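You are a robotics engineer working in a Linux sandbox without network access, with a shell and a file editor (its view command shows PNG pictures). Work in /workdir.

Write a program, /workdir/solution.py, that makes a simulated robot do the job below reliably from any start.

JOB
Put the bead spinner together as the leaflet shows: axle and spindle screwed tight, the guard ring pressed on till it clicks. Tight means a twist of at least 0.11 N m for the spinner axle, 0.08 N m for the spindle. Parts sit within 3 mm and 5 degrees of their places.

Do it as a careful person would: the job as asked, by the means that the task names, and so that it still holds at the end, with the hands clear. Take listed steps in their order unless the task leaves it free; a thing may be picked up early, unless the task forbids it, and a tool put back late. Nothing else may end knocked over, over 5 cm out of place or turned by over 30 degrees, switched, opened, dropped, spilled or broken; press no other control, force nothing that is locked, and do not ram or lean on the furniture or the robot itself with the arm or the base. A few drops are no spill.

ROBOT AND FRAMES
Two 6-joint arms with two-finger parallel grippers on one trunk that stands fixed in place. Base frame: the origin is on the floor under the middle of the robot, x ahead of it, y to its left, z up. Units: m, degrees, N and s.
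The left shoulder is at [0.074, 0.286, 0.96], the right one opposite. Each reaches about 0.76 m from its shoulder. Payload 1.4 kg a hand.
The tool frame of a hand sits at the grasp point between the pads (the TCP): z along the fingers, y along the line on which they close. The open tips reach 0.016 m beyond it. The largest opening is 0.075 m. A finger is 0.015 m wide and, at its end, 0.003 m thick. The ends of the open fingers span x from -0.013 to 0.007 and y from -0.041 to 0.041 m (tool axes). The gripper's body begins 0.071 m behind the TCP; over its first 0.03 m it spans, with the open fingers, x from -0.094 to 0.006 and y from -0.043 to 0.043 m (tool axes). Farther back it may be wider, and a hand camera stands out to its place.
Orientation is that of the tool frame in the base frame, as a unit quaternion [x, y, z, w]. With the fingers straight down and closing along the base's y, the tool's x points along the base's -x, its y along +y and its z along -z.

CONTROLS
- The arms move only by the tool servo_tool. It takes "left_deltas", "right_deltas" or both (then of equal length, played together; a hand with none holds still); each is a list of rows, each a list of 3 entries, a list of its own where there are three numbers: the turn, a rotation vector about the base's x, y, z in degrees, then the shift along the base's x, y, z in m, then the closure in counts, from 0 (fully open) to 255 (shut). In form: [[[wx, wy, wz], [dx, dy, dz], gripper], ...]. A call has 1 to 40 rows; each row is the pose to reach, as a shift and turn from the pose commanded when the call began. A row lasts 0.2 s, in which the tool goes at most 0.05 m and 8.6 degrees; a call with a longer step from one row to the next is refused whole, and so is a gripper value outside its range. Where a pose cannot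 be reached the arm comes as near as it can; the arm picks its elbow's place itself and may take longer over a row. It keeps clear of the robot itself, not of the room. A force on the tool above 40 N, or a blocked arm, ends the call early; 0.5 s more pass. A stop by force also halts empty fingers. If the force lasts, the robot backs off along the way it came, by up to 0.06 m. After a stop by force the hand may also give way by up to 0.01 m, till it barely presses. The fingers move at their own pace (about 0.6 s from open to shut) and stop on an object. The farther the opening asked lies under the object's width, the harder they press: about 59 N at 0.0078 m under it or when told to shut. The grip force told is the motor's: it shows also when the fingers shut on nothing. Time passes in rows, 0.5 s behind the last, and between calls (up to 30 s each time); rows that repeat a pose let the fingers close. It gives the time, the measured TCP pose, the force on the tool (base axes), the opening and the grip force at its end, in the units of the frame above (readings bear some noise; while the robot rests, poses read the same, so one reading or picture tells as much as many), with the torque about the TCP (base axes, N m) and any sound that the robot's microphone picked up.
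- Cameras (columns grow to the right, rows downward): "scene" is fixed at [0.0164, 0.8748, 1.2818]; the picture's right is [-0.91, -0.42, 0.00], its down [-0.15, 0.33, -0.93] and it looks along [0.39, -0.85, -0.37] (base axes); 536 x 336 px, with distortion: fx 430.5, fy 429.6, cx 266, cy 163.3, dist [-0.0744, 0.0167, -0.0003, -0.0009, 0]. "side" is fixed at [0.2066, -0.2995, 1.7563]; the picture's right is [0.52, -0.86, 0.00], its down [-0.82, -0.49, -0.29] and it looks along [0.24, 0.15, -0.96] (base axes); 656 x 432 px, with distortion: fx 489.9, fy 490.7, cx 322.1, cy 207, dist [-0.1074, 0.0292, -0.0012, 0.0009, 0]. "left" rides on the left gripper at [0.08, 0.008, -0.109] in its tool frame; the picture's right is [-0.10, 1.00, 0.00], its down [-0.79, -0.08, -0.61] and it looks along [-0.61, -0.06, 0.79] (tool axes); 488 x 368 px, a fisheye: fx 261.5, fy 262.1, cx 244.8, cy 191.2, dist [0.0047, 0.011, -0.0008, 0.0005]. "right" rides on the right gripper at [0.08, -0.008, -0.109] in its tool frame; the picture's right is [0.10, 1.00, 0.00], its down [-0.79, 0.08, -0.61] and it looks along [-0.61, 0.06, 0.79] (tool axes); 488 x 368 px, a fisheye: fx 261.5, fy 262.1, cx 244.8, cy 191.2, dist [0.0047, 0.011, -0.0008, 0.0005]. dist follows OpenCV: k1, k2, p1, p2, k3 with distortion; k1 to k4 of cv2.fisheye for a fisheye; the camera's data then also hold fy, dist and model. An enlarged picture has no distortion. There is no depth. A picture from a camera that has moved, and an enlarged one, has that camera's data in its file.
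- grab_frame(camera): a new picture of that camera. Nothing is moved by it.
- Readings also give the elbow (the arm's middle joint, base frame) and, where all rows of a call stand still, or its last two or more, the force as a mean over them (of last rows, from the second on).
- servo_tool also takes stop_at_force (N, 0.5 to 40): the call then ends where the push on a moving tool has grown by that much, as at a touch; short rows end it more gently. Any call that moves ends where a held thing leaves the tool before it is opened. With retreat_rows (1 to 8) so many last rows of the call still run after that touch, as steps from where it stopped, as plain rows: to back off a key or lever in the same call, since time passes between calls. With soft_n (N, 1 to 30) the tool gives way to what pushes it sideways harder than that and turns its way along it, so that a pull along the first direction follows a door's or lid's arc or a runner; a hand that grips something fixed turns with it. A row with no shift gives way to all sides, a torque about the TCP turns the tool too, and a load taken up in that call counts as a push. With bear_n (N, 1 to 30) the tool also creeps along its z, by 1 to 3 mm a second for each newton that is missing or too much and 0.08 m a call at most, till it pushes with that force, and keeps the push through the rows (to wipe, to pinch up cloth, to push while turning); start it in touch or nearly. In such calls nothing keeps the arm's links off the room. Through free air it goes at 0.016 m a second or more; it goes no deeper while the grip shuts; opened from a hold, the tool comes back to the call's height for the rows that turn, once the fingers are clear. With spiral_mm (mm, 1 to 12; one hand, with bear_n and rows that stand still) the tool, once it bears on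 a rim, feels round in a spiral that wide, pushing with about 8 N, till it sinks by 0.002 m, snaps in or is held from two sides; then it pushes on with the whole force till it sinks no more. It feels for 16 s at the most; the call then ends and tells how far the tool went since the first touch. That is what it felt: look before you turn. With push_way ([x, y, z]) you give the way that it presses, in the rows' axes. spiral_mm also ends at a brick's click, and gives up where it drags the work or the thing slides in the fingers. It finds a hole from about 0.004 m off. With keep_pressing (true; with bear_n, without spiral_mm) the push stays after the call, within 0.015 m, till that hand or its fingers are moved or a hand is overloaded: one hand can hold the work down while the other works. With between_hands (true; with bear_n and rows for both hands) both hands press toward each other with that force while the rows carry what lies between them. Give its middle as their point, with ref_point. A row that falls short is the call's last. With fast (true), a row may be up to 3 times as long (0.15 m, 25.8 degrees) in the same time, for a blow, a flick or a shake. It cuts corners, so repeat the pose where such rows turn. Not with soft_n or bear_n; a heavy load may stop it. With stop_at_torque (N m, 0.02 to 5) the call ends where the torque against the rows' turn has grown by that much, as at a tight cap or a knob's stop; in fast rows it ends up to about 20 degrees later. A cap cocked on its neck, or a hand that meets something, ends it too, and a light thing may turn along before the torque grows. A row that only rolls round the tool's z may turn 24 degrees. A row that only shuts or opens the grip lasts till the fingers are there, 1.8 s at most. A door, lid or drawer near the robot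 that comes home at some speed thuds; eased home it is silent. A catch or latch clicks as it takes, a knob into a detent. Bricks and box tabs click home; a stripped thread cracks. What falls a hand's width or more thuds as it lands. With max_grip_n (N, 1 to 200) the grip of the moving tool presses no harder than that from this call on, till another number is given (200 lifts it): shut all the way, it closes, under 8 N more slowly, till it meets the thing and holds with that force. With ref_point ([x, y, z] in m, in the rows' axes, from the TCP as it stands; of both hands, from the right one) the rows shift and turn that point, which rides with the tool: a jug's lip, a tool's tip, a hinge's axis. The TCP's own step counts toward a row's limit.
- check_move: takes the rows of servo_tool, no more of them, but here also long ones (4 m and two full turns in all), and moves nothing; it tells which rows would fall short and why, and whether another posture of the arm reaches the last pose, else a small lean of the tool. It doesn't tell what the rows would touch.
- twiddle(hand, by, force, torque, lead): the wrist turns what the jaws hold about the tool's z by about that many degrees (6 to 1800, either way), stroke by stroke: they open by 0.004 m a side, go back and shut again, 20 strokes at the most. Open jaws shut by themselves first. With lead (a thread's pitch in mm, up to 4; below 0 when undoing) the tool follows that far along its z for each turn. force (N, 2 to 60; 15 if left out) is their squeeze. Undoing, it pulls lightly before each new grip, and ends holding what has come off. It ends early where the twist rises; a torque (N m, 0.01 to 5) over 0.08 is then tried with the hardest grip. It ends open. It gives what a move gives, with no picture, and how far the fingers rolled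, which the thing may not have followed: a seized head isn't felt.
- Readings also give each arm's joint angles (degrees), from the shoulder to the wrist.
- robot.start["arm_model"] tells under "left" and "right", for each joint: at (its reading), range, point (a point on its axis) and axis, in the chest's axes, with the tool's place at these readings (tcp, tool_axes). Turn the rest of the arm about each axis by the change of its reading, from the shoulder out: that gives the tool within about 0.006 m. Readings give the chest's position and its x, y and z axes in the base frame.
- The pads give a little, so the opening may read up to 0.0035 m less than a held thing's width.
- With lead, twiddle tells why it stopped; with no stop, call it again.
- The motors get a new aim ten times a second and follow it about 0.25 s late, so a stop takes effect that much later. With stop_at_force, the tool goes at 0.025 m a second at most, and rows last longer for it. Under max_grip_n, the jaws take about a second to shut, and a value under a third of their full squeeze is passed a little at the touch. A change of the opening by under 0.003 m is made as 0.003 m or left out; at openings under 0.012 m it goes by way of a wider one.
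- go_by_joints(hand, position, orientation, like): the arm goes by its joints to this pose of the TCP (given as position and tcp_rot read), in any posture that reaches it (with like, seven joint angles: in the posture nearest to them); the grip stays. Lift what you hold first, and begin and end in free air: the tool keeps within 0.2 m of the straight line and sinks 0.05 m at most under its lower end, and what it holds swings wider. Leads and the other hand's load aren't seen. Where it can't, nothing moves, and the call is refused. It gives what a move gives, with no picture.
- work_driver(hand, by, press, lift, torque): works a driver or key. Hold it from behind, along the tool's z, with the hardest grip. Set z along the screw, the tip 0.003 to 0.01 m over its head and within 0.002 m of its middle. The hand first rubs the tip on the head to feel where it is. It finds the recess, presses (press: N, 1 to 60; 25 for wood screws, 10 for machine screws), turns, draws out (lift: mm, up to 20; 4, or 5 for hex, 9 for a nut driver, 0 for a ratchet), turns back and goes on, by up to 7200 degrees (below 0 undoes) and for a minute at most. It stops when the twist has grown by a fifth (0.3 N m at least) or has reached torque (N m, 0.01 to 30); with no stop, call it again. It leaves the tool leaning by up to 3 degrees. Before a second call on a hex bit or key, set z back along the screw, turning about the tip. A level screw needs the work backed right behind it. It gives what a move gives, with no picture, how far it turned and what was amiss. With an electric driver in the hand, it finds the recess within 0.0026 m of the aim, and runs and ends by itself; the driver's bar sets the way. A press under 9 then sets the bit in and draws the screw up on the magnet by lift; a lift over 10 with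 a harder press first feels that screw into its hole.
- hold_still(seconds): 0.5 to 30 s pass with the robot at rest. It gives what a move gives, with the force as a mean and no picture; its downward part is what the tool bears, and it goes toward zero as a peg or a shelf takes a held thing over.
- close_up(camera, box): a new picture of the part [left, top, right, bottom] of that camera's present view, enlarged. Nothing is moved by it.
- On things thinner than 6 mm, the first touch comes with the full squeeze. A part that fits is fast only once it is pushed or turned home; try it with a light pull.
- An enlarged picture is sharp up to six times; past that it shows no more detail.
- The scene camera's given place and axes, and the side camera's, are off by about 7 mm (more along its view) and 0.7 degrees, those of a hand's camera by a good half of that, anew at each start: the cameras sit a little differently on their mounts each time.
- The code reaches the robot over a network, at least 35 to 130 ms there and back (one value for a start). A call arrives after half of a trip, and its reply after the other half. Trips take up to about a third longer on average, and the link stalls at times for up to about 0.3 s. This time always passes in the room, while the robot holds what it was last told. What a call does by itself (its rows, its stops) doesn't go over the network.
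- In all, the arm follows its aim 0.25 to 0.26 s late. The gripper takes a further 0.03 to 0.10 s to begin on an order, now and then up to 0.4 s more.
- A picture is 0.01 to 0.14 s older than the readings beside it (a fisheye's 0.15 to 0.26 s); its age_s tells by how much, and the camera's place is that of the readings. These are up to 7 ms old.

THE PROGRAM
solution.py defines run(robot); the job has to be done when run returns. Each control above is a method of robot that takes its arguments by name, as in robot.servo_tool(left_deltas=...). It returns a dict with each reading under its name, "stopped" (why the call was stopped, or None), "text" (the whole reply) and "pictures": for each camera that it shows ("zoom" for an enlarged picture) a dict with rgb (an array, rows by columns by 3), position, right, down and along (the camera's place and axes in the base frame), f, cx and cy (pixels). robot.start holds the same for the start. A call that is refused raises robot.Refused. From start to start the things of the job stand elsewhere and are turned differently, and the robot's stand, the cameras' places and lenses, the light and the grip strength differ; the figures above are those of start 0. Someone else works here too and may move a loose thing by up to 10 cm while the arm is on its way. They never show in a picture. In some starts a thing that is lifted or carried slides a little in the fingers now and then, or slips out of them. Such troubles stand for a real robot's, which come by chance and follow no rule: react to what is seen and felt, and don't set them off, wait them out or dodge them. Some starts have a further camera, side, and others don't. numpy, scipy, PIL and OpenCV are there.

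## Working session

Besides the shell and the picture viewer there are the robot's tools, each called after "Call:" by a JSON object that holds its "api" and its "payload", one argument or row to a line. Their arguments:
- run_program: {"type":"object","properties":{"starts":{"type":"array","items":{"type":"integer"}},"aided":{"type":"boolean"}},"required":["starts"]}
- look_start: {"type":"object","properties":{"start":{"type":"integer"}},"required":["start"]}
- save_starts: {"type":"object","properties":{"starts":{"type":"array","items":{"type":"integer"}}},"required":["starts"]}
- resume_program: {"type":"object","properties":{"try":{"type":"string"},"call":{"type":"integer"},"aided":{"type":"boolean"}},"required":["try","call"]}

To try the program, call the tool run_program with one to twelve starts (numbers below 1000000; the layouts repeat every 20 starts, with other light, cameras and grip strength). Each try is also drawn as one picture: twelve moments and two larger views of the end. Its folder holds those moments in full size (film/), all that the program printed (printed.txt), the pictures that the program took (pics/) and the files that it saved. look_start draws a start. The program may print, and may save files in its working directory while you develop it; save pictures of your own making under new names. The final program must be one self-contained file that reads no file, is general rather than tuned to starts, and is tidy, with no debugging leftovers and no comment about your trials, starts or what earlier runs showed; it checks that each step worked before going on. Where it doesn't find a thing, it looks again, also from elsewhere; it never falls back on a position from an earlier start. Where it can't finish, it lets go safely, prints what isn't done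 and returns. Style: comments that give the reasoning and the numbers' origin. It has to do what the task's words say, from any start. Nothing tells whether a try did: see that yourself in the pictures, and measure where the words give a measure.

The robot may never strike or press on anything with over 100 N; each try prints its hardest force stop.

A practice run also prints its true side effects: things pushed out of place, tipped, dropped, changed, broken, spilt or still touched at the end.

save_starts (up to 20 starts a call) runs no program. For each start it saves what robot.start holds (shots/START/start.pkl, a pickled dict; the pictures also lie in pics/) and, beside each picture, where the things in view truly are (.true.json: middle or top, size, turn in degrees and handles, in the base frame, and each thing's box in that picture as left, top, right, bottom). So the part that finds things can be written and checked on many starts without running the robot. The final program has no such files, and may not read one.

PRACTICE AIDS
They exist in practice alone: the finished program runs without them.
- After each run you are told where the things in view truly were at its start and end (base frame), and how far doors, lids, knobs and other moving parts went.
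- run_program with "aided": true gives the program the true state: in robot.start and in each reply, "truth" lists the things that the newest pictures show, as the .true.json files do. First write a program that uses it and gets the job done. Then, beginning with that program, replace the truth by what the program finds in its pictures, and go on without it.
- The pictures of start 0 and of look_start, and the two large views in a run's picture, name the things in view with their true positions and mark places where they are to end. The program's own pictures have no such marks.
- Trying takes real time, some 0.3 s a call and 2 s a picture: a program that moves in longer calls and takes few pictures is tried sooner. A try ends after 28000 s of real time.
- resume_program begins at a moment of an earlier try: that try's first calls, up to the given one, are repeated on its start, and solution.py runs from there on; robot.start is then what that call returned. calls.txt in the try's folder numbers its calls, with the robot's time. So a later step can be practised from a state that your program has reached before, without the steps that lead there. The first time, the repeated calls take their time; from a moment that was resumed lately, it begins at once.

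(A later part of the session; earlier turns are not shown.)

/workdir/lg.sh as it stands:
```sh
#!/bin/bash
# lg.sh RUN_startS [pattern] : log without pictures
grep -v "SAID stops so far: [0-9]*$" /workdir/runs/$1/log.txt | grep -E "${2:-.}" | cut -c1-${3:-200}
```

Call:
{"api": "run_program", "payload": {
  "starts": [220,221,222,223,224,225,226,227,228,229],
  "aided": true
}}

```text
start 220: the program ran to its end; ended at 782 s after 349 calls; force stops 0; side effects: none; picture: runs/061_start220/film.png
truly, at the start (base frame, m): spinner foot middle [0.55, -0.082, 0.75], turned -90.0 degrees; ball bearing middle [0.482, -0.247, 0.768], turned 85.0 degrees; ball bearing middle [0.398, -0.24, 0.768], turned 85.0 degrees; spacer sleeve middle [0.44, -0.244, 0.773], turned 85.0 degrees; spinner bowl middle [0.546, 0.103, 0.77], turned 86.0 degrees; beading needle middle [0.569, -0.257, 0.796], turned 105.0 degrees; spinner axle middle [0.556, -0.364, 0.753], turned 120.0 degrees; guard ring middle [0.397, 0.102, 0.752], turned 81.0 degrees; spindle middle [0.393, -0.148, 0.75], turned 144.0 degrees; peg block middle [0.488, -0.248, 0.755], turned -95.0 degrees; brake cheek middle [0.458, -0.465, 0.774], turned -93.0 degrees; plain cheek middle [0.528, -0.465, 0.771], turned -86.0 degrees; brake cheek middle [0.458, -0.545, 0.774], turned -87.0 degrees; coil bridge middle [0.603, -0.425, 0.779], turned 3.0 degrees; plain cheek middle [0.528, -0.545, 0.771], turned -94.0 degrees; coil bridge middle [0.603, -0.535, 0.779], turned -3.0 degrees
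truly, at the end (base frame, m): spinner foot middle [0.546, -0.085, 0.75], turned -92.0 degrees; ball bearing middle [0.482, -0.247, 0.768], turned 85.0 degrees; ball bearing middle [0.536, -0.081, 0.772], turned 157.0 degrees; spacer sleeve middle [0.44, -0.243, 0.773], turned 85.0 degrees; spinner bowl middle [0.546, 0.103, 0.77], turned 86.0 degrees; beading needle middle [0.569, -0.257, 0.796], turned 105.0 degrees; spinner axle middle [0.547, -0.062, 0.779], turned -162.0 degrees; guard ring middle [0.397, 0.102, 0.752], turned 81.0 degrees; spindle middle [0.393, -0.148, 0.75], turned 144.0 degrees; brake cheek middle [0.458, -0.465, 0.774], turned -93.0 degrees; brake cheek middle [0.458, -0.545, 0.774], turned -87.0 degrees; plain cheek middle [0.528, -0.465, 0.771], turned -86.0 degrees; peg block middle [0.488, -0.247, 0.755], turned -95.0 degrees; plain cheek middle [0.528, -0.545, 0.771], turned -94.0 degrees; seed bead dish middle [0.433, -0.67, 0.753], turned 90.0 degrees; coil bridge middle [0.603, -0.425, 0.779], turned 3.0 degrees
Trouble: test drop
Trouble: the first bearing is not where it should be
Trouble: the first bearing is not where it should be
Trouble: the first bearing is not where it should be
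Trouble: the first bearing is not where it should be
Trouble: the first bearing is not where it should be
Trouble: the first bearing is not to be seen
Trouble: the first bearing is not where it should be
FAILED slide the first bearing on

start 221: the program ran to its end; ended at 1324 s after 638 calls; force stops 0; side effects: none; picture: runs/061_start221/film.png
truly, at the start (base frame, m): spinner foot middle [0.51, -0.037, 0.75], turned -86.0 degrees; ball bearing middle [0.461, -0.223, 0.768], turned 81.0 degrees; ball bearing middle [0.378, -0.21, 0.768], turned 81.0 degrees; spacer sleeve middle [0.419, -0.217, 0.773], turned 81.0 degrees; spinner bowl middle [0.519, 0.177, 0.77], turned 93.0 degrees; beading needle middle [0.547, -0.238, 0.796], turned 101.0 degrees; spinner axle middle [0.395, 0.003, 0.753], turned 45.0 degrees; guard ring middle [0.392, 0.118, 0.752], turned 91.0 degrees; spindle middle [0.367, -0.086, 0.75], turned -91.0 degrees; peg block middle [0.467, -0.224, 0.755], turned -99.0 degrees; brake cheek middle [0.408, -0.415, 0.774], turned -93.0 degrees; plain cheek middle [0.478, -0.415, 0.771], turned -86.0 degrees; coil bridge middle [0.553, -0.375, 0.779], turned 3.0 degrees; brake cheek middle [0.408, -0.495, 0.774], turned -87.0 degrees; leaflet middle [0.696, -0.055, 0.873], turned -89.0 degrees; plain cheek middle [0.478, -0.495, 0.771], turned -94.0 degrees
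truly, at the end (base frame, m): spinner foot middle [0.504, -0.038, 0.75], turned -87.0 degrees; ball bearing middle [0.503, -0.014, 0.8], turned -87.0 degrees; ball bearing middle [0.503, -0.014, 0.778], turned -131.0 degrees; spacer sleeve middle [0.503, -0.014, 0.789], turned -86.0 degrees; spinner bowl middle [0.503, -0.015, 0.803], turned 103.0 degrees; beading needle middle [0.555, -0.115, 0.747], turned 121.0 degrees; spinner axle middle [0.503, -0.015, 0.779], turned 165.0 degrees; guard ring middle [0.503, -0.015, 0.814], turned 92.0 degrees; spindle middle [0.503, -0.015, 0.858], turned -169.0 degrees; brake cheek middle [0.408, -0.415, 0.774], turned -93.0 degrees; brake cheek middle [0.408, -0.495, 0.774], turned -87.0 degrees; plain cheek middle [0.478, -0.415, 0.771], turned -86.0 degrees; plain cheek middle [0.478, -0.495, 0.771], turned -94.0 degrees; seed bead dish middle [0.383, -0.62, 0.753], turned 90.0 degrees; peg block middle [0.466, -0.223, 0.755], turned -98.0 degrees; coil bridge middle [0.553, -0.375, 0.779], turned 3.0 degrees
Trouble: test drop
Trouble: test drop
Trouble: test drop
Trouble: no arm has room at the needle
Trouble: no arm has room at the needle
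Trouble: no arm has room at the needle
Trouble: no arm has room at the needle
Trouble: no arm has room at the needle
Trouble: the right arm fell short
Trouble: no arm has room at the needle
FAILED stand the needle in the foot

start 222: the program ran to its end; ended at 1596 s after 791 calls; force stops 0; side effects: none; picture: runs/061_start222/film.png
truly, at the start (base frame, m): spinner foot middle [0.369, -0.037, 0.75], turned -72.0 degrees; ball bearing middle [0.358, -0.206, 0.768], turned 94.0 degrees; ball bearing middle [0.274, -0.211, 0.768], turned 94.0 degrees; spacer sleeve middle [0.316, -0.209, 0.773], turned 94.0 degrees; spinner bowl middle [0.431, 0.178, 0.77], turned 86.0 degrees; beading needle middle [0.445, -0.203, 0.796], turned 114.0 degrees; spinner axle middle [0.324, -0.274, 0.753], turned 11.0 degrees; guard ring middle [0.287, 0.155, 0.752], turned 90.0 degrees; spindle middle [0.237, -0.042, 0.75], turned 90.0 degrees; coil bridge middle [0.453, -0.375, 0.779], turned 3.0 degrees; peg block middle [0.364, -0.206, 0.755], turned -86.0 degrees; plain cheek middle [0.378, -0.415, 0.771], turned -86.0 degrees; brake cheek middle [0.308, -0.415, 0.774], turned -93.0 degrees; plain cheek middle [0.378, -0.495, 0.771], turned -94.0 degrees; coil bridge middle [0.453, -0.485, 0.779], turned -3.0 degrees; brake cheek middle [0.308, -0.495, 0.774], turned -87.0 degrees
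truly, at the end (base frame, m): spinner foot middle [0.365, -0.036, 0.75], turned -72.0 degrees; ball bearing middle [0.357, -0.014, 0.8], turned 0.0 degrees; ball bearing middle [0.357, -0.014, 0.778], turned -12.0 degrees; spacer sleeve middle [0.357, -0.014, 0.789], turned 80.0 degrees; spinner bowl middle [0.357, -0.014, 0.803], turned -29.0 degrees; beading needle middle [0.391, -0.094, 0.797], turned -73.0 degrees; spinner axle middle [0.357, -0.014, 0.779], turned 141.0 degrees; guard ring middle [0.357, -0.014, 0.814], turned 3.0 degrees; spindle middle [0.357, -0.014, 0.858], turned 177.0 degrees; brake cheek middle [0.308, -0.415, 0.774], turned -93.0 degrees; brake cheek middle [0.308, -0.495, 0.774], turned -87.0 degrees; plain cheek middle [0.378, -0.415, 0.771], turned -86.0 degrees; plain cheek middle [0.378, -0.495, 0.771], turned -94.0 degrees; coil bridge middle [0.453, -0.375, 0.779], turned 3.0 degrees; coil bridge middle [0.453, -0.485, 0.779], turned -3.0 degrees; seed bead dish middle [0.283, -0.62, 0.753], turned 90.0 degrees
Trouble: test drop
Trouble: the right hand has met something
Trouble: the spindle is not to be seen
Trouble: stopped in row 7 (right hand): the held thing left the tool; the commanded pose is now the measured one
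Trouble: test drop
Trouble: test drop

start 223: the program ran to its end; ended at 1408 s after 675 calls; force stops 0; side effects: none; picture: runs/061_start223/film.png
truly, at the start (base frame, m): spinner foot middle [0.446, -0.145, 0.75], turned -85.0 degrees; ball bearing middle [0.412, -0.28, 0.768], turned 90.0 degrees; ball bearing middle [0.328, -0.28, 0.768], turned 90.0 degrees; spacer sleeve middle [0.37, -0.28, 0.773], turned 90.0 degrees; spinner bowl middle [0.483, 0.038, 0.77], turned 89.0 degrees; beading needle middle [0.499, -0.282, 0.796], turned 110.0 degrees; spinner axle middle [0.291, -0.169, 0.753], turned -137.0 degrees; guard ring middle [0.339, 0.061, 0.752], turned 100.0 degrees; spindle middle [0.367, -0.385, 0.75], turned -109.0 degrees; peg block middle [0.418, -0.28, 0.755], turned -90.0 degrees; brake cheek middle [0.358, -0.515, 0.774], turned -93.0 degrees; plain cheek middle [0.428, -0.515, 0.771], turned -86.0 degrees; coil bridge middle [0.503, -0.475, 0.779], turned 3.0 degrees; brake cheek middle [0.358, -0.595, 0.774], turned -87.0 degrees; leaflet middle [0.647, -0.12, 0.873], turned -90.0 degrees; plain cheek middle [0.428, -0.595, 0.771], turned -94.0 degrees
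truly, at the end (base frame, m): spinner foot middle [0.44, -0.141, 0.75], turned -85.0 degrees; ball bearing middle [0.439, -0.118, 0.8], turned 6.0 degrees; ball bearing middle [0.439, -0.118, 0.778], turned 100.0 degrees; spacer sleeve middle [0.439, -0.118, 0.789], turned 100.0 degrees; spinner bowl middle [0.438, -0.118, 0.803], turned -43.0 degrees; beading needle middle [0.453, -0.204, 0.797], turned -86.0 degrees; spinner axle middle [0.438, -0.118, 0.779], turned -77.0 degrees; guard ring middle [0.438, -0.118, 0.814], turned -105.0 degrees; spindle middle [0.438, -0.118, 0.858], turned -120.0 degrees; brake cheek middle [0.358, -0.515, 0.774], turned -93.0 degrees; brake cheek middle [0.358, -0.595, 0.774], turned -87.0 degrees; plain cheek middle [0.428, -0.515, 0.771], turned -86.0 degrees; peg block middle [0.417, -0.28, 0.755], turned -90.0 degrees; plain cheek middle [0.428, -0.595, 0.771], turned -94.0 degrees; coil bridge middle [0.503, -0.475, 0.779], turned 3.0 degrees; coil bridge middle [0.503, -0.585, 0.779], turned -3.0 degrees
Trouble: test drop
Trouble: test drop
Trouble: test drop

start 224: the program crashed; ended at 877 s after 378 calls; force stops 0; side effects: none; picture: runs/061_start224/film.png
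truly, at the start (base frame, m): spinner foot middle [0.536, -0.102, 0.75], turned -92.0 degrees; ball bearing middle [0.512, -0.23, 0.768], turned 90.0 degrees; ball bearing middle [0.428, -0.23, 0.768], turned 90.0 degrees; spacer sleeve middle [0.47, -0.23, 0.773], turned 90.0 degrees; spinner bowl middle [0.567, 0.113, 0.77], turned 92.0 degrees; beading needle middle [0.599, -0.232, 0.796], turned 110.0 degrees; spinner axle middle [0.484, -0.325, 0.753], turned -15.0 degrees; guard ring middle [0.441, 0.07, 0.752], turned 86.0 degrees; spindle middle [0.388, -0.294, 0.75], turned 162.0 degrees; brake cheek middle [0.458, -0.465, 0.774], turned -93.0 degrees; peg block middle [0.518, -0.23, 0.755], turned -90.0 degrees; plain cheek middle [0.528, -0.465, 0.771], turned -86.0 degrees; brake cheek middle [0.458, -0.545, 0.774], turned -87.0 degrees; coil bridge middle [0.603, -0.425, 0.779], turned 3.0 degrees; plain cheek middle [0.528, -0.545, 0.771], turned -94.0 degrees; coil bridge middle [0.603, -0.535, 0.779], turned -3.0 degrees
truly, at the end (base frame, m): spinner foot middle [0.525, -0.098, 0.75], turned -97.0 degrees; ball bearing middle [0.512, -0.23, 0.768], turned 90.0 degrees; ball bearing middle [0.529, -0.092, 0.772], turned -175.0 degrees; spacer sleeve middle [0.47, -0.23, 0.773], turned 90.0 degrees; spinner bowl middle [0.567, 0.113, 0.77], turned 92.0 degrees; beading needle middle [0.599, -0.232, 0.796], turned 110.0 degrees; spinner axle middle [0.528, -0.075, 0.779], turned -167.0 degrees; guard ring middle [0.441, 0.07, 0.752], turned 86.0 degrees; spindle middle [0.388, -0.292, 0.75], turned 105.0 degrees; peg block middle [0.518, -0.23, 0.755], turned -90.0 degrees; leaflet middle [0.747, -0.07, 0.873], turned -90.0 degrees; brake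 cheek middle [0.458, -0.465, 0.774], turned -93.0 degrees; brake cheek middle [0.458, -0.545, 0.774], turned -87.0 degrees; plain cheek middle [0.528, -0.465, 0.771], turned -86.0 degrees; plain cheek middle [0.528, -0.545, 0.771], turned -94.0 degrees; seed bead dish middle [0.433, -0.67, 0.753], turned 90.0 degrees
Trouble: test drop
Trouble: the first bearing is not to be seen
Trouble: the first bearing is not to be seen
Trouble: the first bearing is not to be seen
Trouble: the first bearing is not to be seen
Trouble: the first bearing is not to be seen
Trouble: the first bearing is not to be seen
Traceback (most recent call last):
  File "solution.py", line 2283, in run
    drive(job)
    ~~~~~^^^^^
  File "solution.py", line 2243, in drive
    if not job.do(step): print('FAILED',name);break
           ~~~~~~^^^^^^
  File "solution.py", line 2125, in do
    if self.attempt(step):
       ~~~~~~~~~~~~^^^^^^
  File "solution.py", line 2237, in attempt
    return _attempt(s,spy,*a)
  File "solution.py", line 2116, in attempt
    action(*arguments)
    ~~~~~~^^^^^^^^^^^^
  File "solution.py", line 2235, in spy
    try: action(*a)
         ~~~~~~^^^^
  File "solution.py", line 2106, in <lambda>
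    ("slide the first bearing on", lambda: self.slide_on(first)),
                                           ~~~~~~~~~~~~~^^^^^^^
  File "solution.py", line 1934, in slide_on
    self.mount(part, self.on_axle(), mouth, 5.5, (30, 8), 4, 0)
    ~~~~~~~~~~^^^^^^^^^^^^^^^^^^^^^^^^^^^^^^^^^^^^^^^^^^^^^^^^^
  File "solution.py", line 1830, in mount
    self.locate(part)
    ~~~~~~~~~~~^^^^^^
  File "solution.py", line 1818, in locate
    self.survey()
    ~~~~~~~~~~~^^
  File "solution.py", line 1517, in survey
    views.append((self.sight(hand)[0], self.foot))
                  ~~~~~~~~~~^^^^^^
  File "solution.py", line 1420, in sight
    view, calibration = hand.picture(), self.calibration
                        ~~~~~~~~~~~~^^
  File "solution.py", line 806, in picture
    self.note(camera_pose(picture) @ inv(self.given_mount))
    ~~~~~~~~~^^^^^^^^^^^^^^^^^^^^^^^^^^^^^^^^^^^^^^^^^^^^^^
  File "solution.py", line 772, in note
    self.calibration.joints_moved(self.side, np.maximum(abs(read - self.read) - 0.1, 0))
                                                            ~~~~~^~~~~~~~~~~
TypeError: unsupported operand type(s) for -: 'NoneType' and 'float'

start 225: the program ran to its end; ended at 1360 s after 733 calls; force stops 0; side effects: none; picture: runs/061_start225/film.png
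truly, at the start (base frame, m): spinner foot middle [0.514, -0.072, 0.75], turned -90.0 degrees; ball bearing middle [0.456, -0.271, 0.768], turned 95.0 degrees; ball bearing middle [0.372, -0.279, 0.768], turned 95.0 degrees; spacer sleeve middle [0.414, -0.275, 0.773], turned 95.0 degrees; spinner bowl middle [0.514, 0.104, 0.77], turned 89.0 degrees; beading needle middle [0.543, -0.266, 0.796], turned 115.0 degrees; spinner axle middle [0.422, -0.192, 0.753], turned 69.0 degrees; guard ring middle [0.365, -0.006, 0.752], turned 52.0 degrees; spindle middle [0.336, -0.152, 0.75], turned 118.0 degrees; peg block middle [0.462, -0.271, 0.755], turned -85.0 degrees; brake cheek middle [0.408, -0.465, 0.774], turned -93.0 degrees; plain cheek middle [0.478, -0.465, 0.771], turned -86.0 degrees; coil bridge middle [0.553, -0.425, 0.779], turned 3.0 degrees; brake cheek middle [0.408, -0.545, 0.774], turned -87.0 degrees; plain cheek middle [0.478, -0.545, 0.771], turned -94.0 degrees
truly, at the end (base frame, m): spinner foot middle [0.51, -0.068, 0.75], turned -92.0 degrees; ball bearing middle [0.51, -0.045, 0.8], turned 65.0 degrees; ball bearing middle [0.51, -0.045, 0.778], turned -70.0 degrees; spacer sleeve middle [0.51, -0.045, 0.789], turned 65.0 degrees; spinner bowl middle [0.51, -0.046, 0.803], turned 98.0 degrees; beading needle middle [0.515, -0.131, 0.797], turned -90.0 degrees; spinner axle middle [0.51, -0.045, 0.779], turned -152.0 degrees; guard ring middle [0.51, -0.046, 0.814], turned -15.0 degrees; spindle middle [0.51, -0.046, 0.858], turned -179.0 degrees; brake cheek middle [0.408, -0.465, 0.774], turned -93.0 degrees; brake cheek middle [0.408, -0.545, 0.774], turned -87.0 degrees; plain cheek middle [0.478, -0.465, 0.771], turned -86.0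 degrees; plain cheek middle [0.478, -0.545, 0.771], turned -94.0 degrees; peg block middle [0.461, -0.271, 0.755], turned -85.0 degrees; seed bead dish middle [0.383, -0.67, 0.753], turned 90.0 degrees; coil bridge middle [0.553, -0.425, 0.779], turned 3.0 degrees
Trouble: test drop
Trouble: test drop
Trouble: test drop

start 226: the program ran to its end; ended at 1637 s after 823 calls; force stops 0; side effects: none; picture: runs/061_start226/film.png
truly, at the start (base frame, m): spinner foot middle [0.404, -0.105, 0.75], turned -87.0 degrees; ball bearing middle [0.362, -0.273, 0.768], turned 89.0 degrees; ball bearing middle [0.278, -0.271, 0.768], turned 89.0 degrees; spacer sleeve middle [0.32, -0.272, 0.773], turned 89.0 degrees; spinner bowl middle [0.357, 0.07, 0.77], turned 99.0 degrees; beading needle middle [0.45, -0.276, 0.796], turned 109.0 degrees; spinner axle middle [0.283, -0.22, 0.75], turned 40.0 degrees; guard ring middle [0.268, -0.085, 0.752], turned 91.0 degrees; spindle middle [0.417, -0.387, 0.75], turned -169.0 degrees; peg block middle [0.368, -0.273, 0.755], turned -91.0 degrees; brake cheek middle [0.308, -0.515, 0.774], turned -93.0 degrees; coil bridge middle [0.453, -0.475, 0.779], turned 3.0 degrees; plain cheek middle [0.378, -0.515, 0.771], turned -86.0 degrees; leaflet middle [0.597, -0.137, 0.873], turned -90.0 degrees; brake cheek middle [0.308, -0.595, 0.774], turned -87.0 degrees; plain cheek middle [0.378, -0.595, 0.771], turned -94.0 degrees
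truly, at the end (base frame, m): spinner foot middle [0.399, -0.101, 0.75], turned -89.0 degrees; ball bearing middle [0.399, -0.078, 0.8], turned 104.0 degrees; ball bearing middle [0.399, -0.078, 0.778], turned -63.0 degrees; spacer sleeve middle [0.399, -0.078, 0.789], turned 160.0 degrees; spinner bowl middle [0.398, -0.078, 0.803], turned -4.0 degrees; beading needle middle [0.407, -0.164, 0.797], turned -89.0 degrees; spinner axle middle [0.399, -0.078, 0.779], turned 141.0 degrees; guard ring middle [0.398, -0.078, 0.814], turned 6.0 degrees; spindle middle [0.398, -0.078, 0.858], turned -36.0 degrees; brake cheek middle [0.308, -0.515, 0.774], turned -93.0 degrees; plain cheek middle [0.378, -0.515, 0.771], turned -86.0 degrees; brake cheek middle [0.308, -0.595, 0.774], turned -87.0 degrees; peg block middle [0.368, -0.273, 0.755], turned -91.0 degrees; coil bridge middle [0.453, -0.475, 0.779], turned 3.0 degrees; plain cheek middle [0.378, -0.595, 0.771], turned -94.0 degrees; coil bridge middle [0.453, -0.585, 0.779], turned -3.0 degrees
Trouble: test drop
Trouble: test drop
Trouble: test drop
Trouble: the spindle is not where it should be

start 227: the program ran to its end; ended at 1860 s after 1051 calls; force stops 0; side effects: none; picture: runs/061_start227/film.png
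truly, at the start (base frame, m): spinner foot middle [0.512, 0.093, 0.75], turned 95.0 degrees; ball bearing middle [0.437, -0.064, 0.768], turned 84.0 degrees; ball bearing middle [0.354, -0.054, 0.768], turned 84.0 degrees; spacer sleeve middle [0.395, -0.059, 0.773], turned 84.0 degrees; spinner bowl middle [0.518, 0.249, 0.77], turned 91.0 degrees; beading needle middle [0.524, -0.076, 0.796], turned 104.0 degrees; spinner axle middle [0.373, -0.147, 0.753], turned 137.0 degrees; guard ring middle [0.372, 0.268, 0.752], turned -113.0 degrees; spindle middle [0.365, 0.063, 0.75], turned 177.0 degrees; brake cheek middle [0.408, -0.395, 0.774], turned -87.0 degrees; seed bead dish middle [0.383, -0.52, 0.753], turned 90.0 degrees; brake cheek middle [0.408, -0.315, 0.774], turned -93.0 degrees; plain cheek middle [0.478, -0.395, 0.771], turned -94.0 degrees; plain cheek middle [0.478, -0.315, 0.771], turned -86.0 degrees; coil bridge middle [0.553, -0.385, 0.779], turned -3.0 degrees; peg block middle [0.443, -0.064, 0.755], turned -96.0 degrees
truly, at the end (base frame, m): spinner foot middle [0.507, 0.099, 0.75], turned 90.0 degrees; ball bearing middle [0.507, 0.076, 0.8], turned 23.0 degrees; ball bearing middle [0.507, 0.076, 0.778], turned -90.0 degrees; spacer sleeve middle [0.507, 0.076, 0.789], turned -179.0 degrees; spinner bowl middle [0.507, 0.076, 0.803], turned -52.0 degrees; beading needle middle [0.5, 0.162, 0.797], turned 91.0 degrees; spinner axle middle [0.507, 0.076, 0.779], turned -26.0 degrees; guard ring middle [0.507, 0.076, 0.814], turned -176.0 degrees; spindle middle [0.507, 0.076, 0.858], turned 18.0 degrees; brake cheek middle [0.408, -0.395, 0.774], turned -87.0 degrees; brake cheek middle [0.408, -0.315, 0.774], turned -93.0 degrees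; seed bead dish middle [0.383, -0.52, 0.753], turned 90.0 degrees; plain cheek middle [0.478, -0.315, 0.771], turned -86.0 degrees; warp spool middle [0.383, -0.72, 0.758], turned 90.0 degrees; coil bridge middle [0.553, -0.275, 0.779], turned 3.0 degrees; frame board middle [0.508, -0.62, 0.785], turned -90.0 degrees
Trouble: test drop
Trouble: test drop
Trouble: test drop
Trouble: test drop
Trouble: the needle does not go in
Trouble: the needle does not sit as it should
Trouble: the needle does not go in

start 228: the program ran to its end; ended at 769 s after 372 calls; force stops 0; side effects: none; picture: runs/061_start228/film.png
truly, at the start (base frame, m): spinner foot middle [0.562, 0.007, 0.75], turned -93.0 degrees; ball bearing middle [0.511, -0.12, 0.768], turned 91.0 degrees; ball bearing middle [0.427, -0.121, 0.768], turned 91.0 degrees; spacer sleeve middle [0.469, -0.12, 0.773], turned 91.0 degrees; spinner bowl middle [0.577, 0.226, 0.77], turned 88.0 degrees; beading needle middle [0.599, -0.121, 0.796], turned 111.0 degrees; spinner axle middle [0.516, -0.21, 0.753], turned -39.0 degrees; guard ring middle [0.45, 0.169, 0.752], turned 89.0 degrees; spindle middle [0.428, 0.061, 0.75], turned 167.0 degrees; brake cheek middle [0.458, -0.445, 0.774], turned -87.0 degrees; brake cheek middle [0.458, -0.365, 0.774], turned -93.0 degrees; seed bead dish middle [0.433, -0.57, 0.753], turned 90.0 degrees; plain cheek middle [0.528, -0.445, 0.771], turned -94.0 degrees; plain cheek middle [0.528, -0.365, 0.771], turned -86.0 degrees; peg block middle [0.517, -0.12, 0.755], turned -89.0 degrees; coil bridge middle [0.603, -0.435, 0.779], turned -3.0 degrees
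truly, at the end (base frame, m): spinner foot middle [0.46, -0.024, 0.75], turned -130.0 degrees; ball bearing middle [0.512, -0.143, 0.768], turned 98.0 degrees; ball bearing middle [0.475, -0.007, 0.778], turned 110.0 degrees; spacer sleeve middle [0.45, -0.152, 0.765], turned 160.0 degrees; spinner bowl middle [0.577, 0.226, 0.77], turned 88.0 degrees; beading needle middle [0.599, -0.133, 0.796], turned 120.0 degrees; spinner axle middle [0.475, -0.007, 0.779], turned 160.0 degrees; guard ring middle [0.45, 0.169, 0.752], turned 89.0 degrees; spindle middle [0.414, 0.083, 0.75], turned -3.0 degrees; brake cheek middle [0.458, -0.445, 0.774], turned -87.0 degrees; brake cheek middle [0.458, -0.365, 0.774], turned -93.0 degrees; seed bead dish middle [0.433, -0.57, 0.753], turned 90.0 degrees; plain cheek middle [0.528, -0.445, 0.771], turned -94.0 degrees; plain cheek middle [0.528, -0.365, 0.771], turned -86.0 degrees; coil bridge middle [0.603, -0.435, 0.779], turned -3.0 degrees; coil bridge middle [0.603, -0.325, 0.779], turned 3.0 degrees
Trouble: the axle does not go in
Trouble: the place for the axle is not to be seen
Trouble: the right hand has met something
Trouble: the foot has been moved
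Trouble: the foot has been moved
Trouble: no arm has room at the sleeve
Trouble: no arm has room at the sleeve
Trouble: no arm has room at the sleeve
Trouble: no arm has room at the sleeve
Trouble: no arm has room at the sleeve
Trouble: no arm has room at the sleeve
Trouble: no arm has room at the sleeve
Trouble: no arm has room at the sleeve
FAILED slide the sleeve on

start 229: the program ran to its end; ended at 1657 s after 738 calls; force stops 0; side effects: none; picture: runs/061_start229/film.png
truly, at the start (base frame, m): spinner foot middle [0.49, 0.055, 0.75], turned -90.0 degrees; ball bearing middle [0.462, -0.08, 0.768], turned 90.0 degrees; ball bearing middle [0.378, -0.08, 0.768], turned 90.0 degrees; spacer sleeve middle [0.42, -0.08, 0.773], turned 90.0 degrees; spinner bowl middle [0.507, 0.263, 0.77], turned 80.0 degrees; beading needle middle [0.549, -0.082, 0.796], turned 110.0 degrees; spinner axle middle [0.404, -0.172, 0.753], turned -36.0 degrees; guard ring middle [0.365, 0.217, 0.752], turned -173.0 degrees; spindle middle [0.381, -0.003, 0.75], turned -123.0 degrees; peg block middle [0.468, -0.08, 0.755], turned -90.0 degrees; brake cheek middle [0.408, -0.315, 0.774], turned -93.0 degrees; plain cheek middle [0.478, -0.315, 0.771], turned -86.0 degrees; coil bridge middle [0.553, -0.275, 0.779], turned 3.0 degrees; brake cheek middle [0.408, -0.395, 0.774], turned -87.0 degrees; plain cheek middle [0.478, -0.395, 0.771], turned -94.0 degrees; coil bridge middle [0.553, -0.385, 0.779], turned -3.0 degrees
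truly, at the end (base frame, m): spinner foot middle [0.481, 0.063, 0.75], turned -98.0 degrees; ball bearing middle [0.485, 0.085, 0.8], turned 37.0 degrees; ball bearing middle [0.484, 0.085, 0.778], turned 36.0 degrees; spacer sleeve middle [0.485, 0.085, 0.789], turned 127.0 degrees; spinner bowl middle [0.485, 0.086, 0.803], turned -1.0 degrees; beading needle middle [0.353, -0.002, 0.752], turned -134.0 degrees; spinner axle middle [0.485, 0.085, 0.779], turned -78.0 degrees; guard ring middle [0.485, 0.086, 0.814], turned 131.0 degrees; spindle middle [0.485, 0.086, 0.858], turned -113.0 degrees; brake cheek middle [0.408, -0.395, 0.774], turned -87.0 degrees; seed bead dish middle [0.383, -0.52, 0.753], turned 90.0 degrees; brake cheek middle [0.408, -0.315, 0.774], turned -93.0 degrees; plain cheek middle [0.478, -0.395, 0.771], turned -94.0 degrees; plain cheek middle [0.478, -0.315, 0.771], turned -86.0 degrees; coil bridge middle [0.553, -0.385, 0.779], turned -3.0 degrees; warp spool middle [0.383, -0.72, 0.758], turned 90.0 degrees
Trouble: test drop
Trouble: test drop
Trouble: test drop
Trouble: test drop
Trouble: the needle's hook is not to be seen
Trouble: the needle's hook is not to be seen
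Trouble: the needle's hook is not to be seen
Trouble: no arm can turn the needle as it has to stand
Trouble: no arm can turn the needle as it has to stand
Trouble: no arm can turn the needle as it has to stand
Trouble: no arm can turn the needle as it has to stand
FAILED stand the needle in the foot
```

```bash
cd /workdir; ./lg.sh 061_start228 . 150 | grep -B7 -A26 FAKED | head -n 48; for s in 220 221 222 223 224 225 226 227 229; do echo "== $s"; ./lg.sh 061_start$s . 120 | grep -A4 FAKED | grep -E "FAKED|FOOT|RING|press"; done
```

```text
 133  163.3   o035 r AXLE 0.80/167 s1.0 [ 0.3  0.6  0.1  0.6 -0.8 -0. ]
 138  167.3   o036 r FOOT 0.95/98 s2.1 [-1.3  1.6 -0.5 -0.1  0.1  0.2]
 143  172.8 press 1.5 short [ 1.8 -0.3  2.8]
 145  174.6   o037 r AXLE 0.82/168 s1.1 [-0.6  0.3 -0.  -0.4  0.6 -0. ]
 150  178.6   o038 r FOOT 0.92/103 s1.3 [-0.3  0.7 -1.1 -0.1  0.   0. ]
 154  182.7 MISS right [0.5 0.4 4.8]
 155  184.2 press 1.5 short [-3.6 -1.6 -0.2]
 155  184.2 FAKED axle
 156  186.0 TROUBLE the axle does not go in [('screw_in_axle', 1912), ('mount', 1838), ('put', 2275), ('put_in', 1780)]
 158  187.8   o039 r AXLE 0.66/164 s1.6 [ 0.8  1.7  0.1  1.1 -0.8 -0.1]
 161  190.2   o040 r AXLE 0.67/166 s0.5 [ 0.3  0.1 -0.1  0.2 -0.5 -0. ]
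 164  193.6   o041 r FOOT 0.03/115 s2.1 [ 2.1 -0.1  6.5  0.8 -0.8 -0.9]
 165  193.6   o042 r FOOT 0.03/115 s0.4 [ 1.4 -0.1  0.7  0.   0.1  0.3]
 166  193.6   o043 r AXLE 0.66/166 s0.2 [ 0.1  0.1 -0.   0.  -0.2 -0. ]
 170  198.0 MISS right [ 0.4 -0.7  4. ]
 171  198.0   o044 r FOOT 0.23/142 s2.1 [ 2.1  1.7  6.9 -0.1  1.2  0.2]
 172  198.0   o045 r FOOT 0.26/144 s2.0 [-1.1  1.1  8.5 -0.   1.5  0.1]
 172  198.0 TROUBLE the place for the axle is not to be seen [('screw_in_axle', 1912), ('mount', 1838), ('put', 2275), ('put_in', 1766)]
 175  204.4 MISS right [-18.9 -12.8 -32. ]
 175  204.4 TROUBLE the right hand has met something [('recover', 2101), ('put_aside', 1723), ('lay_down', 1707), ('settle', 2254), ('settle', 900)]
 176  204.4   o046 r AXLE 0.71/171 s3.5 [ 0.  -3.8  0.6 -5.1 -0.3 -0.5]
 178  208.3   o047 r sight 0.70/161 s0.1 [-0.1 -0.3 -0.   0.  -0.  -0. ]
 178  208.3 TROUBLE the foot has been moved [('screw_in_axle', 1912), ('mount', 1838), ('put', 2275), ('put_in', 1750)]
 180  212.0   o048 r AXLE 0.72/163 s3.7 [-3.4  2.6  0.8  2.8  4.  -0.2]
 182  214.2   o049 r sight 0.99/142 s0.7 [-0.1 -0.7  0.  -0.1  0.1  0.2]
 182  214.2 TROUBLE the foot has been moved [('screw_in_axle', 1912), ('mount', 1838), ('put', 2275), ('put_in', 1750)]
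 189  227.4 press 1 short [ 0.6 -0.7  0.3]
 192  231.2 INSPECTED axle [ 470.1 -283.   767.1] 0 0 T:r axle [0.479, -0.277] y91 t0 z0.74
 195  239.6   o050 l sight 0.87/90 s1.3 [-2.3 -2.9 -0.6 -0.2 -0.3  0.8]
 197  242.9   o051 l sight 0.85/130 s1.3 [ 1.6  0.   0.2 -0.2  0.5 -0.4]
 199  245.1   o052 l sight 0.91/54 s2.4 [ 1.1 -3.5 -1.4 -0.1  0.1  0.1]
 202  252.8   o053 r sight 0.83/119 s1.4 [-0.2  1.2 -0.  -0.2 -0.  -0.3]
 204  256.2   o054 r sight 0.96/111 s0.9 [-0.3 -0.3 -0.1  0.2  0.  -0.2]
 206  258.4   o055 r sight 1.00/68 s0.9 [-0.1 -0.4  0.2  0.3  0.  -0.2]
== 220
  94  129.0 FAKED axle
 101  134.8   o028 r FOOT 0.04/112 s1.3 [ 0.5 -0.5 -0.4 -0.2  0.4 -0.2]
 102  137.1 press 1.5 short [-1.1 -0.3  0.6]
== 221
  90  134.7 FAKED axle
  96  139.7   o028 r FOOT 0.04/113 s2.1 [ 0.7  0.6  1.8  0.2 -0.  -0.2]
  97  142.0 press 1.5 short [-1.4 -1.6 -0.3]
 440  755.8 FAKED spindle
 447  762.0   o122 r RING 0.35/222 s2.6 [ 0.1  0.7 -1.9  0.8 -0.1 -0. ]
 448  764.6 press 1.5 short [-0.2 -1.4 -0.1]
 452  767.5   o123 r RING 0.71/166 s0.9 [-4.8 -3.   1.8  0.8  0.7 -0. ]
== 222
  98  145.5 FAKED axle
 104  150.4   o028 l FOOT 0.96/166 s2.0 [-1.9 -0.   0.1  0.1 -0.  -0.2]
 109  156.1 press 1.5 short [0.3 0.8 4.1]
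 621 1122.9 FAKED spindle
 628 1129.1   o161 r RING 0.31/220 s1.2 [-0.5  0.3  0.3 -0.1  0.5 -0. ]
 629 1131.7 press 1.5 short [-0.1 -1.3 -0.6]
 633 1134.5   o162 r RING 0.74/189 s0.6 [-0.7  3.1  3.9  0.5 -0.  -0. ]
== 223
  85  148.3 FAKED axle
  92  154.5   o026 r FOOT 0.17/98 s1.6 [-0.3  1.3  0.4 -0.2  0.3  0.1]
  93  157.0 press 1.5 short [ 0.3  0.1 -0.9]
 504  938.1 FAKED spindle
 509  942.5   o133 r RING 0.28/232 s2.0 [ 0.3 -0.   0.7 -0.1  0.9  0. ]
 510  945.2 press 1.5 short [-0.  -0.5  0.3]
 514  948.1   o134 r RING 0.87/193 s0.4 [ 0.5  0.7  2.3 -0.4 -0.4  0. ]
== 224
  91  141.3 FAKED axle
  98  147.2   o026 r FOOT 1.00/111 s1.0 [0.  0.8 0.1 0.1 0.  0.2]
 103  152.8 press 1.5 short [-1.3 -0.  -0.7]
== 225
  76  112.0 FAKED axle
  80  114.9   o024 r FOOT 0.75/112 s0.8 [0.5 0.5 0.2 0.2 0.  0.1]
  84  119.4 press 1.5 short [0.2 0.3 2.3]
 524  876.4 FAKED spindle
 531  882.5   o139 l RING 0.23/220 s1.7 [-0.5 -0.1 -1.6 -0.1  0.   0. ]
 532  885.0 press 1.5 short [-0.5  1.3  0.9]
 536  887.9   o140 l RING 0.63/174 s0.7 [ 0.1  2.8  3.5  0.6  0.9 -0. ]
== 226
 128  208.7 FAKED axle
 134  213.5   o034 r FOOT 0.04/94 s1.0 [-0.2 -0.6 -0.8 -0.1 -0.   0. ]
 135  215.8 press 1.5 short [ 0.1 -0.1 -0.5]
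 578 1071.1 FAKED spindle
 582 1074.3   o155 r RING 0.25/231 s2.2 [ 0.5 -0.3  1.4 -0.5  0.5 -0. ]
 583 1076.9 press 1.5 short [ 0.4 -1.1 -0.9]
 587 1079.7   o156 r RING 0.83/179 s0.5 [ 1.3 -0.6  2.2 -0.7 -0.5 -0. ]
== 227
 132  233.6 FAKED axle
 139  239.4   o035 l FOOT 0.04/100 s1.6 [ 0.5 -0.5  1.4 -0.1 -0.1  0.1]
 140  241.8 press 1.5 short [ 0.4 -0.3  0.7]
 550 1007.3 FAKED spindle
 557 1013.4   o147 l RING 0.22/227 s2.6 [-1.8 -0.8  1.1  0.3  0.5 -0. ]
 558 1016.0 press 1.5 short [-2.1 -0.9 -0.5]
 562 1018.8   o148 l RING 0.88/164 s0.6 [-2.6  0.3  3.1  0.6 -0.2 -0. ]
== 229
  69  116.7 FAKED axle
  76  122.9   o024 l FOOT 0.02/121 s1.0 [ 0.5 -0.2  0.8  0.1 -0.  -0.1]
  77  125.3 press 1.5 short [ 0.1 -1.1  1. ]
 462  865.2 FAKED spindle
 469  871.6   o128 l RING 0.21/228 s1.7 [-1.2 -0.2 -0.7 -0.5  0.  -0. ]
 470  874.3 press 1.5 short [-0.5 -0.4  1.5]
 474  877.2   o129 l RING 0.89/188 s0.3 [-0.9 -1.9 -0.7  0.3  0.1  0. ]
```

```bash
cd /workdir && sed -n '/^def chain/,$p' src/a_geometry.py; tail -n 12 runs/061_start224/replies.txt | cut -c1-400; ./lg.sh 061_start224 . 200 | tail -n 5
```

```text
def chain(side, q):
    """The tool pose at these joint angles, and the places of elbow and the two wrist joints."""
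    s = ARM_SIGN[side]
    yaw, pitch = rot(Z, s * q[0]), rot(Y, q[1] + q[2] + q[3] - 180)
    links = np.cumsum([SHOULDER * X + rot(Y, q[1]) @ (UPPER_ARM * Z),
                       rot(Y, q[1] + q[2] - 90) @ FOREARM, pitch @ (-WRIST_LINK * Z)], axis=0)
    links = links @ yaw.T + ARM_BASE[side]
    r = yaw @ pitch @ rot(X, s * (90 - q[4])) @ leaning(0, 0) @ rot(Z, s * q[5])
    return pose(links[2] + r @ WRIST_TO_TCP, r), links


def joint_room(side, t):
    """Degrees left to the nearest joint limit at a tool pose; below 0 it is out of reach."""
    q = joints_for(side, t)
    return -90.0 if q is None else min((q - JOINT_RANGE[:, 0]).min(), (JOINT_RANGE[:, 1] - q).min())


# The finger plate in the tool frame: one edge is straight along z, the other sweeps back
# toward the gripper's body. Its back thickens from the thin end to the root.
TIP, FINGER_EDGE = 0.016, 0.007
FINGER_Z = np.array([-0.062, -0.048, -0.040, -0.022, TIP])
FINGER_SWEEP = np.array([-0.097, -0.097, -0.065, -0.040, -0.006])
FINGER_BACK = np.array([0.030, 0.024, 0.020, 0.011, 0.003])
WIDEST = 0.075
PAD = np.array([0, 0, 0.01])                  # where the pads mostly touch
CORNER = np.array([0.007, 0, 0.0153])         # the lowest point of leaning fingers


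def in_gripper(p, opening, margin):
    """Whether points (tool frame) lie in the fingers or the body, grown by the margin."""
    x, y, z = p[..., 0], np.abs(p[..., 1]) - opening / 2, p[..., 2]
    finger = ((z < TIP + margin) & (x < FINGER_EDGE + margin) & (y > -margin)
              & (x > np.interp(z - margin, FINGER_Z, FINGER_SWEEP))
              & (y < np.interp(z, FINGER_Z, FINGER_BACK) + margin))
    return np.where(z > FINGER_Z[0], finger, (x < FINGER_EDGE + margin) & (y < 0.04))
right_tcp_rot: [0.262, 0.965, 0.024, -0.008]
right_wrist_force: [1.1, -0.6, -0.6]
right_wrist_torque: [0.0, 0.01, -0.01]
right_gripper_width: 0.015
right_grip_force: 0.0
right_joint angles: [-35.6, -4.8, 0.0, 108.5, 78.1, 87.8, -5.3]
right_elbow: [0.058, -0.2991, 1.223]
left joints allow a turn about the tool's z of: [10.0, 0.0]
chest position: [0.0002, -0.0001, 0.9599]
chest axes: [[1.0, 0.0, 0.0], [0.0, 1.0, 0.0], [0.0, 0.0, 1.0]]
--- 378 grab_frame {'camera': 'left'}
taken
 368  845.6   o122 l sight 0.82/130 s1.3 [ 0.5  0.7 -0.5 -0.4 -0.1 -0.2]
 371  853.7   o123 r sight 0.72/126 s1.4 [ 1.3  1.5 -0.5  0.1  0.   0.1]
 373  858.4   o124 r sight 0.77/146 s1.3 [-0.  -0.5 -0.   0.3  0.3  0.1]
 375  861.8   o125 r sight 0.81/102 s0.5 [ 0.  -0.1 -0.2  0.1 -0.1 -0.1]
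 375  861.8 FOUND foot [ 534.9 -106.2] -97 rack [ 524.9 -237.9] earing None sleeve (476, -237, 777, 0, 0) earing (517, -238, 773, 0, 0) bowl (579, 107, 769, 0, 0) d ring (452, 65, 752, 0, 0) pindle (3
```

```bash
cd /workdir && sed -n '1,/^def chain/p' src/a_geometry.py; tail -n 28 runs/061_start224/replies.txt | cut -c1-300 | head -n 18
```

```text
"""Puts the bead spinner together as its leaflet shows.

The order is: axle into the foot, bearing, sleeve, bearing, bowl, guard ring, spindle, and the
needle into the foot's other hole.

The joints read some millimetres and degrees wrong, which is more than the parts allow. So all fine
work is steered by the hands' own cameras: the outlines of the known shapes are fitted to the
pictures, for the part in the fingers and for the place where it is to go, and only the difference
between the two is moved.
"""
import functools
import itertools

import cv2
import numpy as np
from scipy.ndimage import distance_transform_edt
from scipy.spatial import cKDTree
from scipy.spatial.transform import Rotation

MM = 0.001
TABLE = 0.74                      # height of the table top
X, Y, Z = np.eye(3)


class Trouble(Exception):
    """A step could not be done or did not pass its check."""


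# ---------------------------------------------------------------- poses

def unit(v):
    return v / (np.linalg.norm(v, axis=-1, keepdims=True) + 1e-12)


def ramp(x, low, high):
    return np.clip((x - low) / (high - low), 0, 1)


def wrap(degrees):
    return (degrees + 180) % 360 - 180


def rot(axis, degrees):
    x, y, z = unit(np.asarray(axis, float))
    k = np.array([[0, -z, y], [z, 0, -x], [-y, x, 0]])
    a = np.radians(degrees)
    return np.eye(3) + np.sin(a) * k + (1 - np.cos(a)) * k @ k


def rot_by(vector):
    """The turn of a rotation vector in degrees."""
    return rot(vector, np.linalg.norm(vector))


def turn_of(r):
    """The rotation vector, in degrees, of a turn."""
    return Rotation.from_matrix(r).as_rotvec(degrees=True)


def angle(a, b):
    return np.degrees(np.arccos(np.clip(unit(a) @ unit(b), -1, 1)))


def bearing_of(v):
    return np.degrees(np.arctan2(v[1], v[0]))


def pose(p=(0, 0, 0), r=np.eye(3)):
    t = np.eye(4)
    t[:3, :3], t[:3, 3] = r, p
    return t


def inv(t):
    return pose(-t[:3, :3].T @ t[:3, 3], t[:3, :3].T)


def carry(t, points):
    return np.asarray(points) @ t[:3, :3].T + t[:3, 3]


def shifted(t, by):
    return pose(t[:3, 3] + by, t[:3, :3])


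def raised(t, height):
    return shifted(t, height * Z)


def turned(t, r, about):
    return pose(about + r @ (t[:3, 3] - about), r @ t[:3, :3])


def difference(a, b):
    """Shift (m) and turn (degrees) from pose a to pose b."""
    return np.r_[b[:3, 3] - a[:3, 3], turn_of(b[:3, :3] @ a[:3, :3].T)]


def moved(t, d):
    return pose(t[:3, 3] + d[:3], rot_by(d[3:]) @ t[:3, :3])


def leaning(heading, lean):
    """Tool axes with the closing line level. The fingers lean from straight down toward the
    heading; the camera is behind them and gets lower as the lean grows."""
    return rot(Z, heading) @ rot(Y, -lean) @ np.diag([-1.0, 1.0, -1.0])


# ---------------------------------------------------------------- the arms

# Link lengths and joint ranges as robot.start["arm_model"] gives them, without its fixed joint.
ARM_BASE = {"left": np.array([0.06, 0.3, 0.96]), "right": np.array([0.06, -0.3, 0.96])}
ARM_SIGN = {"left": -1, "right": 1}
SHOULDER, UPPER_ARM, FOREARM, WRIST_LINK = 0.02, 0.264, np.array([0.245, 0, 0.06]), 0.074
WRIST_TO_TCP = np.array([0.044, 0, 0.1663])
# The elbow's own range begins at 2; near there the arm is straight and cannot be steered.
JOINT_RANGE = np.array([[-148, 173], [-88, 118], [20, 175], [-88, 88], [2, 178], [-118, 118]])


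def joints_for(side, t):
    """Joint angles for a tool pose, or None where it is beyond the arm's length."""
    s, r = ARM_SIGN[side], t[:3, :3]
    wrist = t[:3, 3] - r @ WRIST_TO_TCP - ARM_BASE[side]
    yaw = bearing_of(wrist)
    r = rot(Z, -yaw) @ r
    across = np.degrees(np.arcsin(np.clip(r[1, 2], -1, 1)))
    pitch = np.arctan2(-r[0, 2], -r[2, 2])
    roll = bearing_of((rot(Y, np.degrees(pitch)) @ rot(X, across) @ leaning(0, 0)).T @ r[:, 0])
    out = np.hypot(*wrist[:2]) - SHOULDER + WRIST_LINK * np.sin(pitch)
    up = wrist[2] + WRIST_LINK * np.cos(pitch)
    span, fore = np.hypot(out, up), np.linalg.norm(FOREARM)
    if not 0.1 < span < UPPER_ARM + fore:
        return None
    shoulder = np.degrees(np.arctan2(out, up) - np.arccos(
        (UPPER_ARM ** 2 + span ** 2 - fore ** 2) / (2 * UPPER_ARM * span)))
    elbow = np.degrees(np.arctan2(FOREARM[2], FOREARM[0]) + np.arccos(
        (span ** 2 - UPPER_ARM ** 2 - fore ** 2) / (2 * UPPER_ARM * fore)))
    return np.array([s * yaw, shoulder, elbow, np.degrees(pitch) + 180 - shoulder - elbow,
                     90 - s * across, s * roll])


def chain(side, q):
right_joint angles: [-35.6, -4.8, 0.0, 108.5, 78.2, 87.8, -5.3]
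right_elbow: [0.058, -0.2991, 1.223]
right joints allow a turn about the tool's z of: [130.0, -120.0]
chest position: [0.0002, -0.0001, 0.9599]
chest axes: [[1.0, 0.0, 0.0], [0.0, 1.0, 0.0], [0.0, 0.0, 1.0]]
--- 377 servo_tool {'left_deltas': (21, array([ -9.1, -19.6, -95.8]), array([ 268.9, -428.2,  -71.3]), 0)}
t: 876.6
left_position: [0.4788, -0.0134, 0.9287]
left_tcp_rot: [0.541, 0.826, -0.079, 0.139]
left_wrist_force: [-0.6, -0.1, 0.7]
left_wrist_torque: [-0.02, -0.04, 0.01]
left_gripper_width: 0.0751
left_grip_force: 0.1
left_joint angles: [36.6, 65.3, 0.0, 14.7, 83.3, 82.1, -28.6]
left_elbow: [0.2691, 0.1449, 1.0699]
right_position: [0.2231, -0.4135, 0.9848]
right_tcp_rot: [0.262, 0.965, 0.024, -0.008]
right_wrist_force: [1.1, -0.6, -0.6]
```

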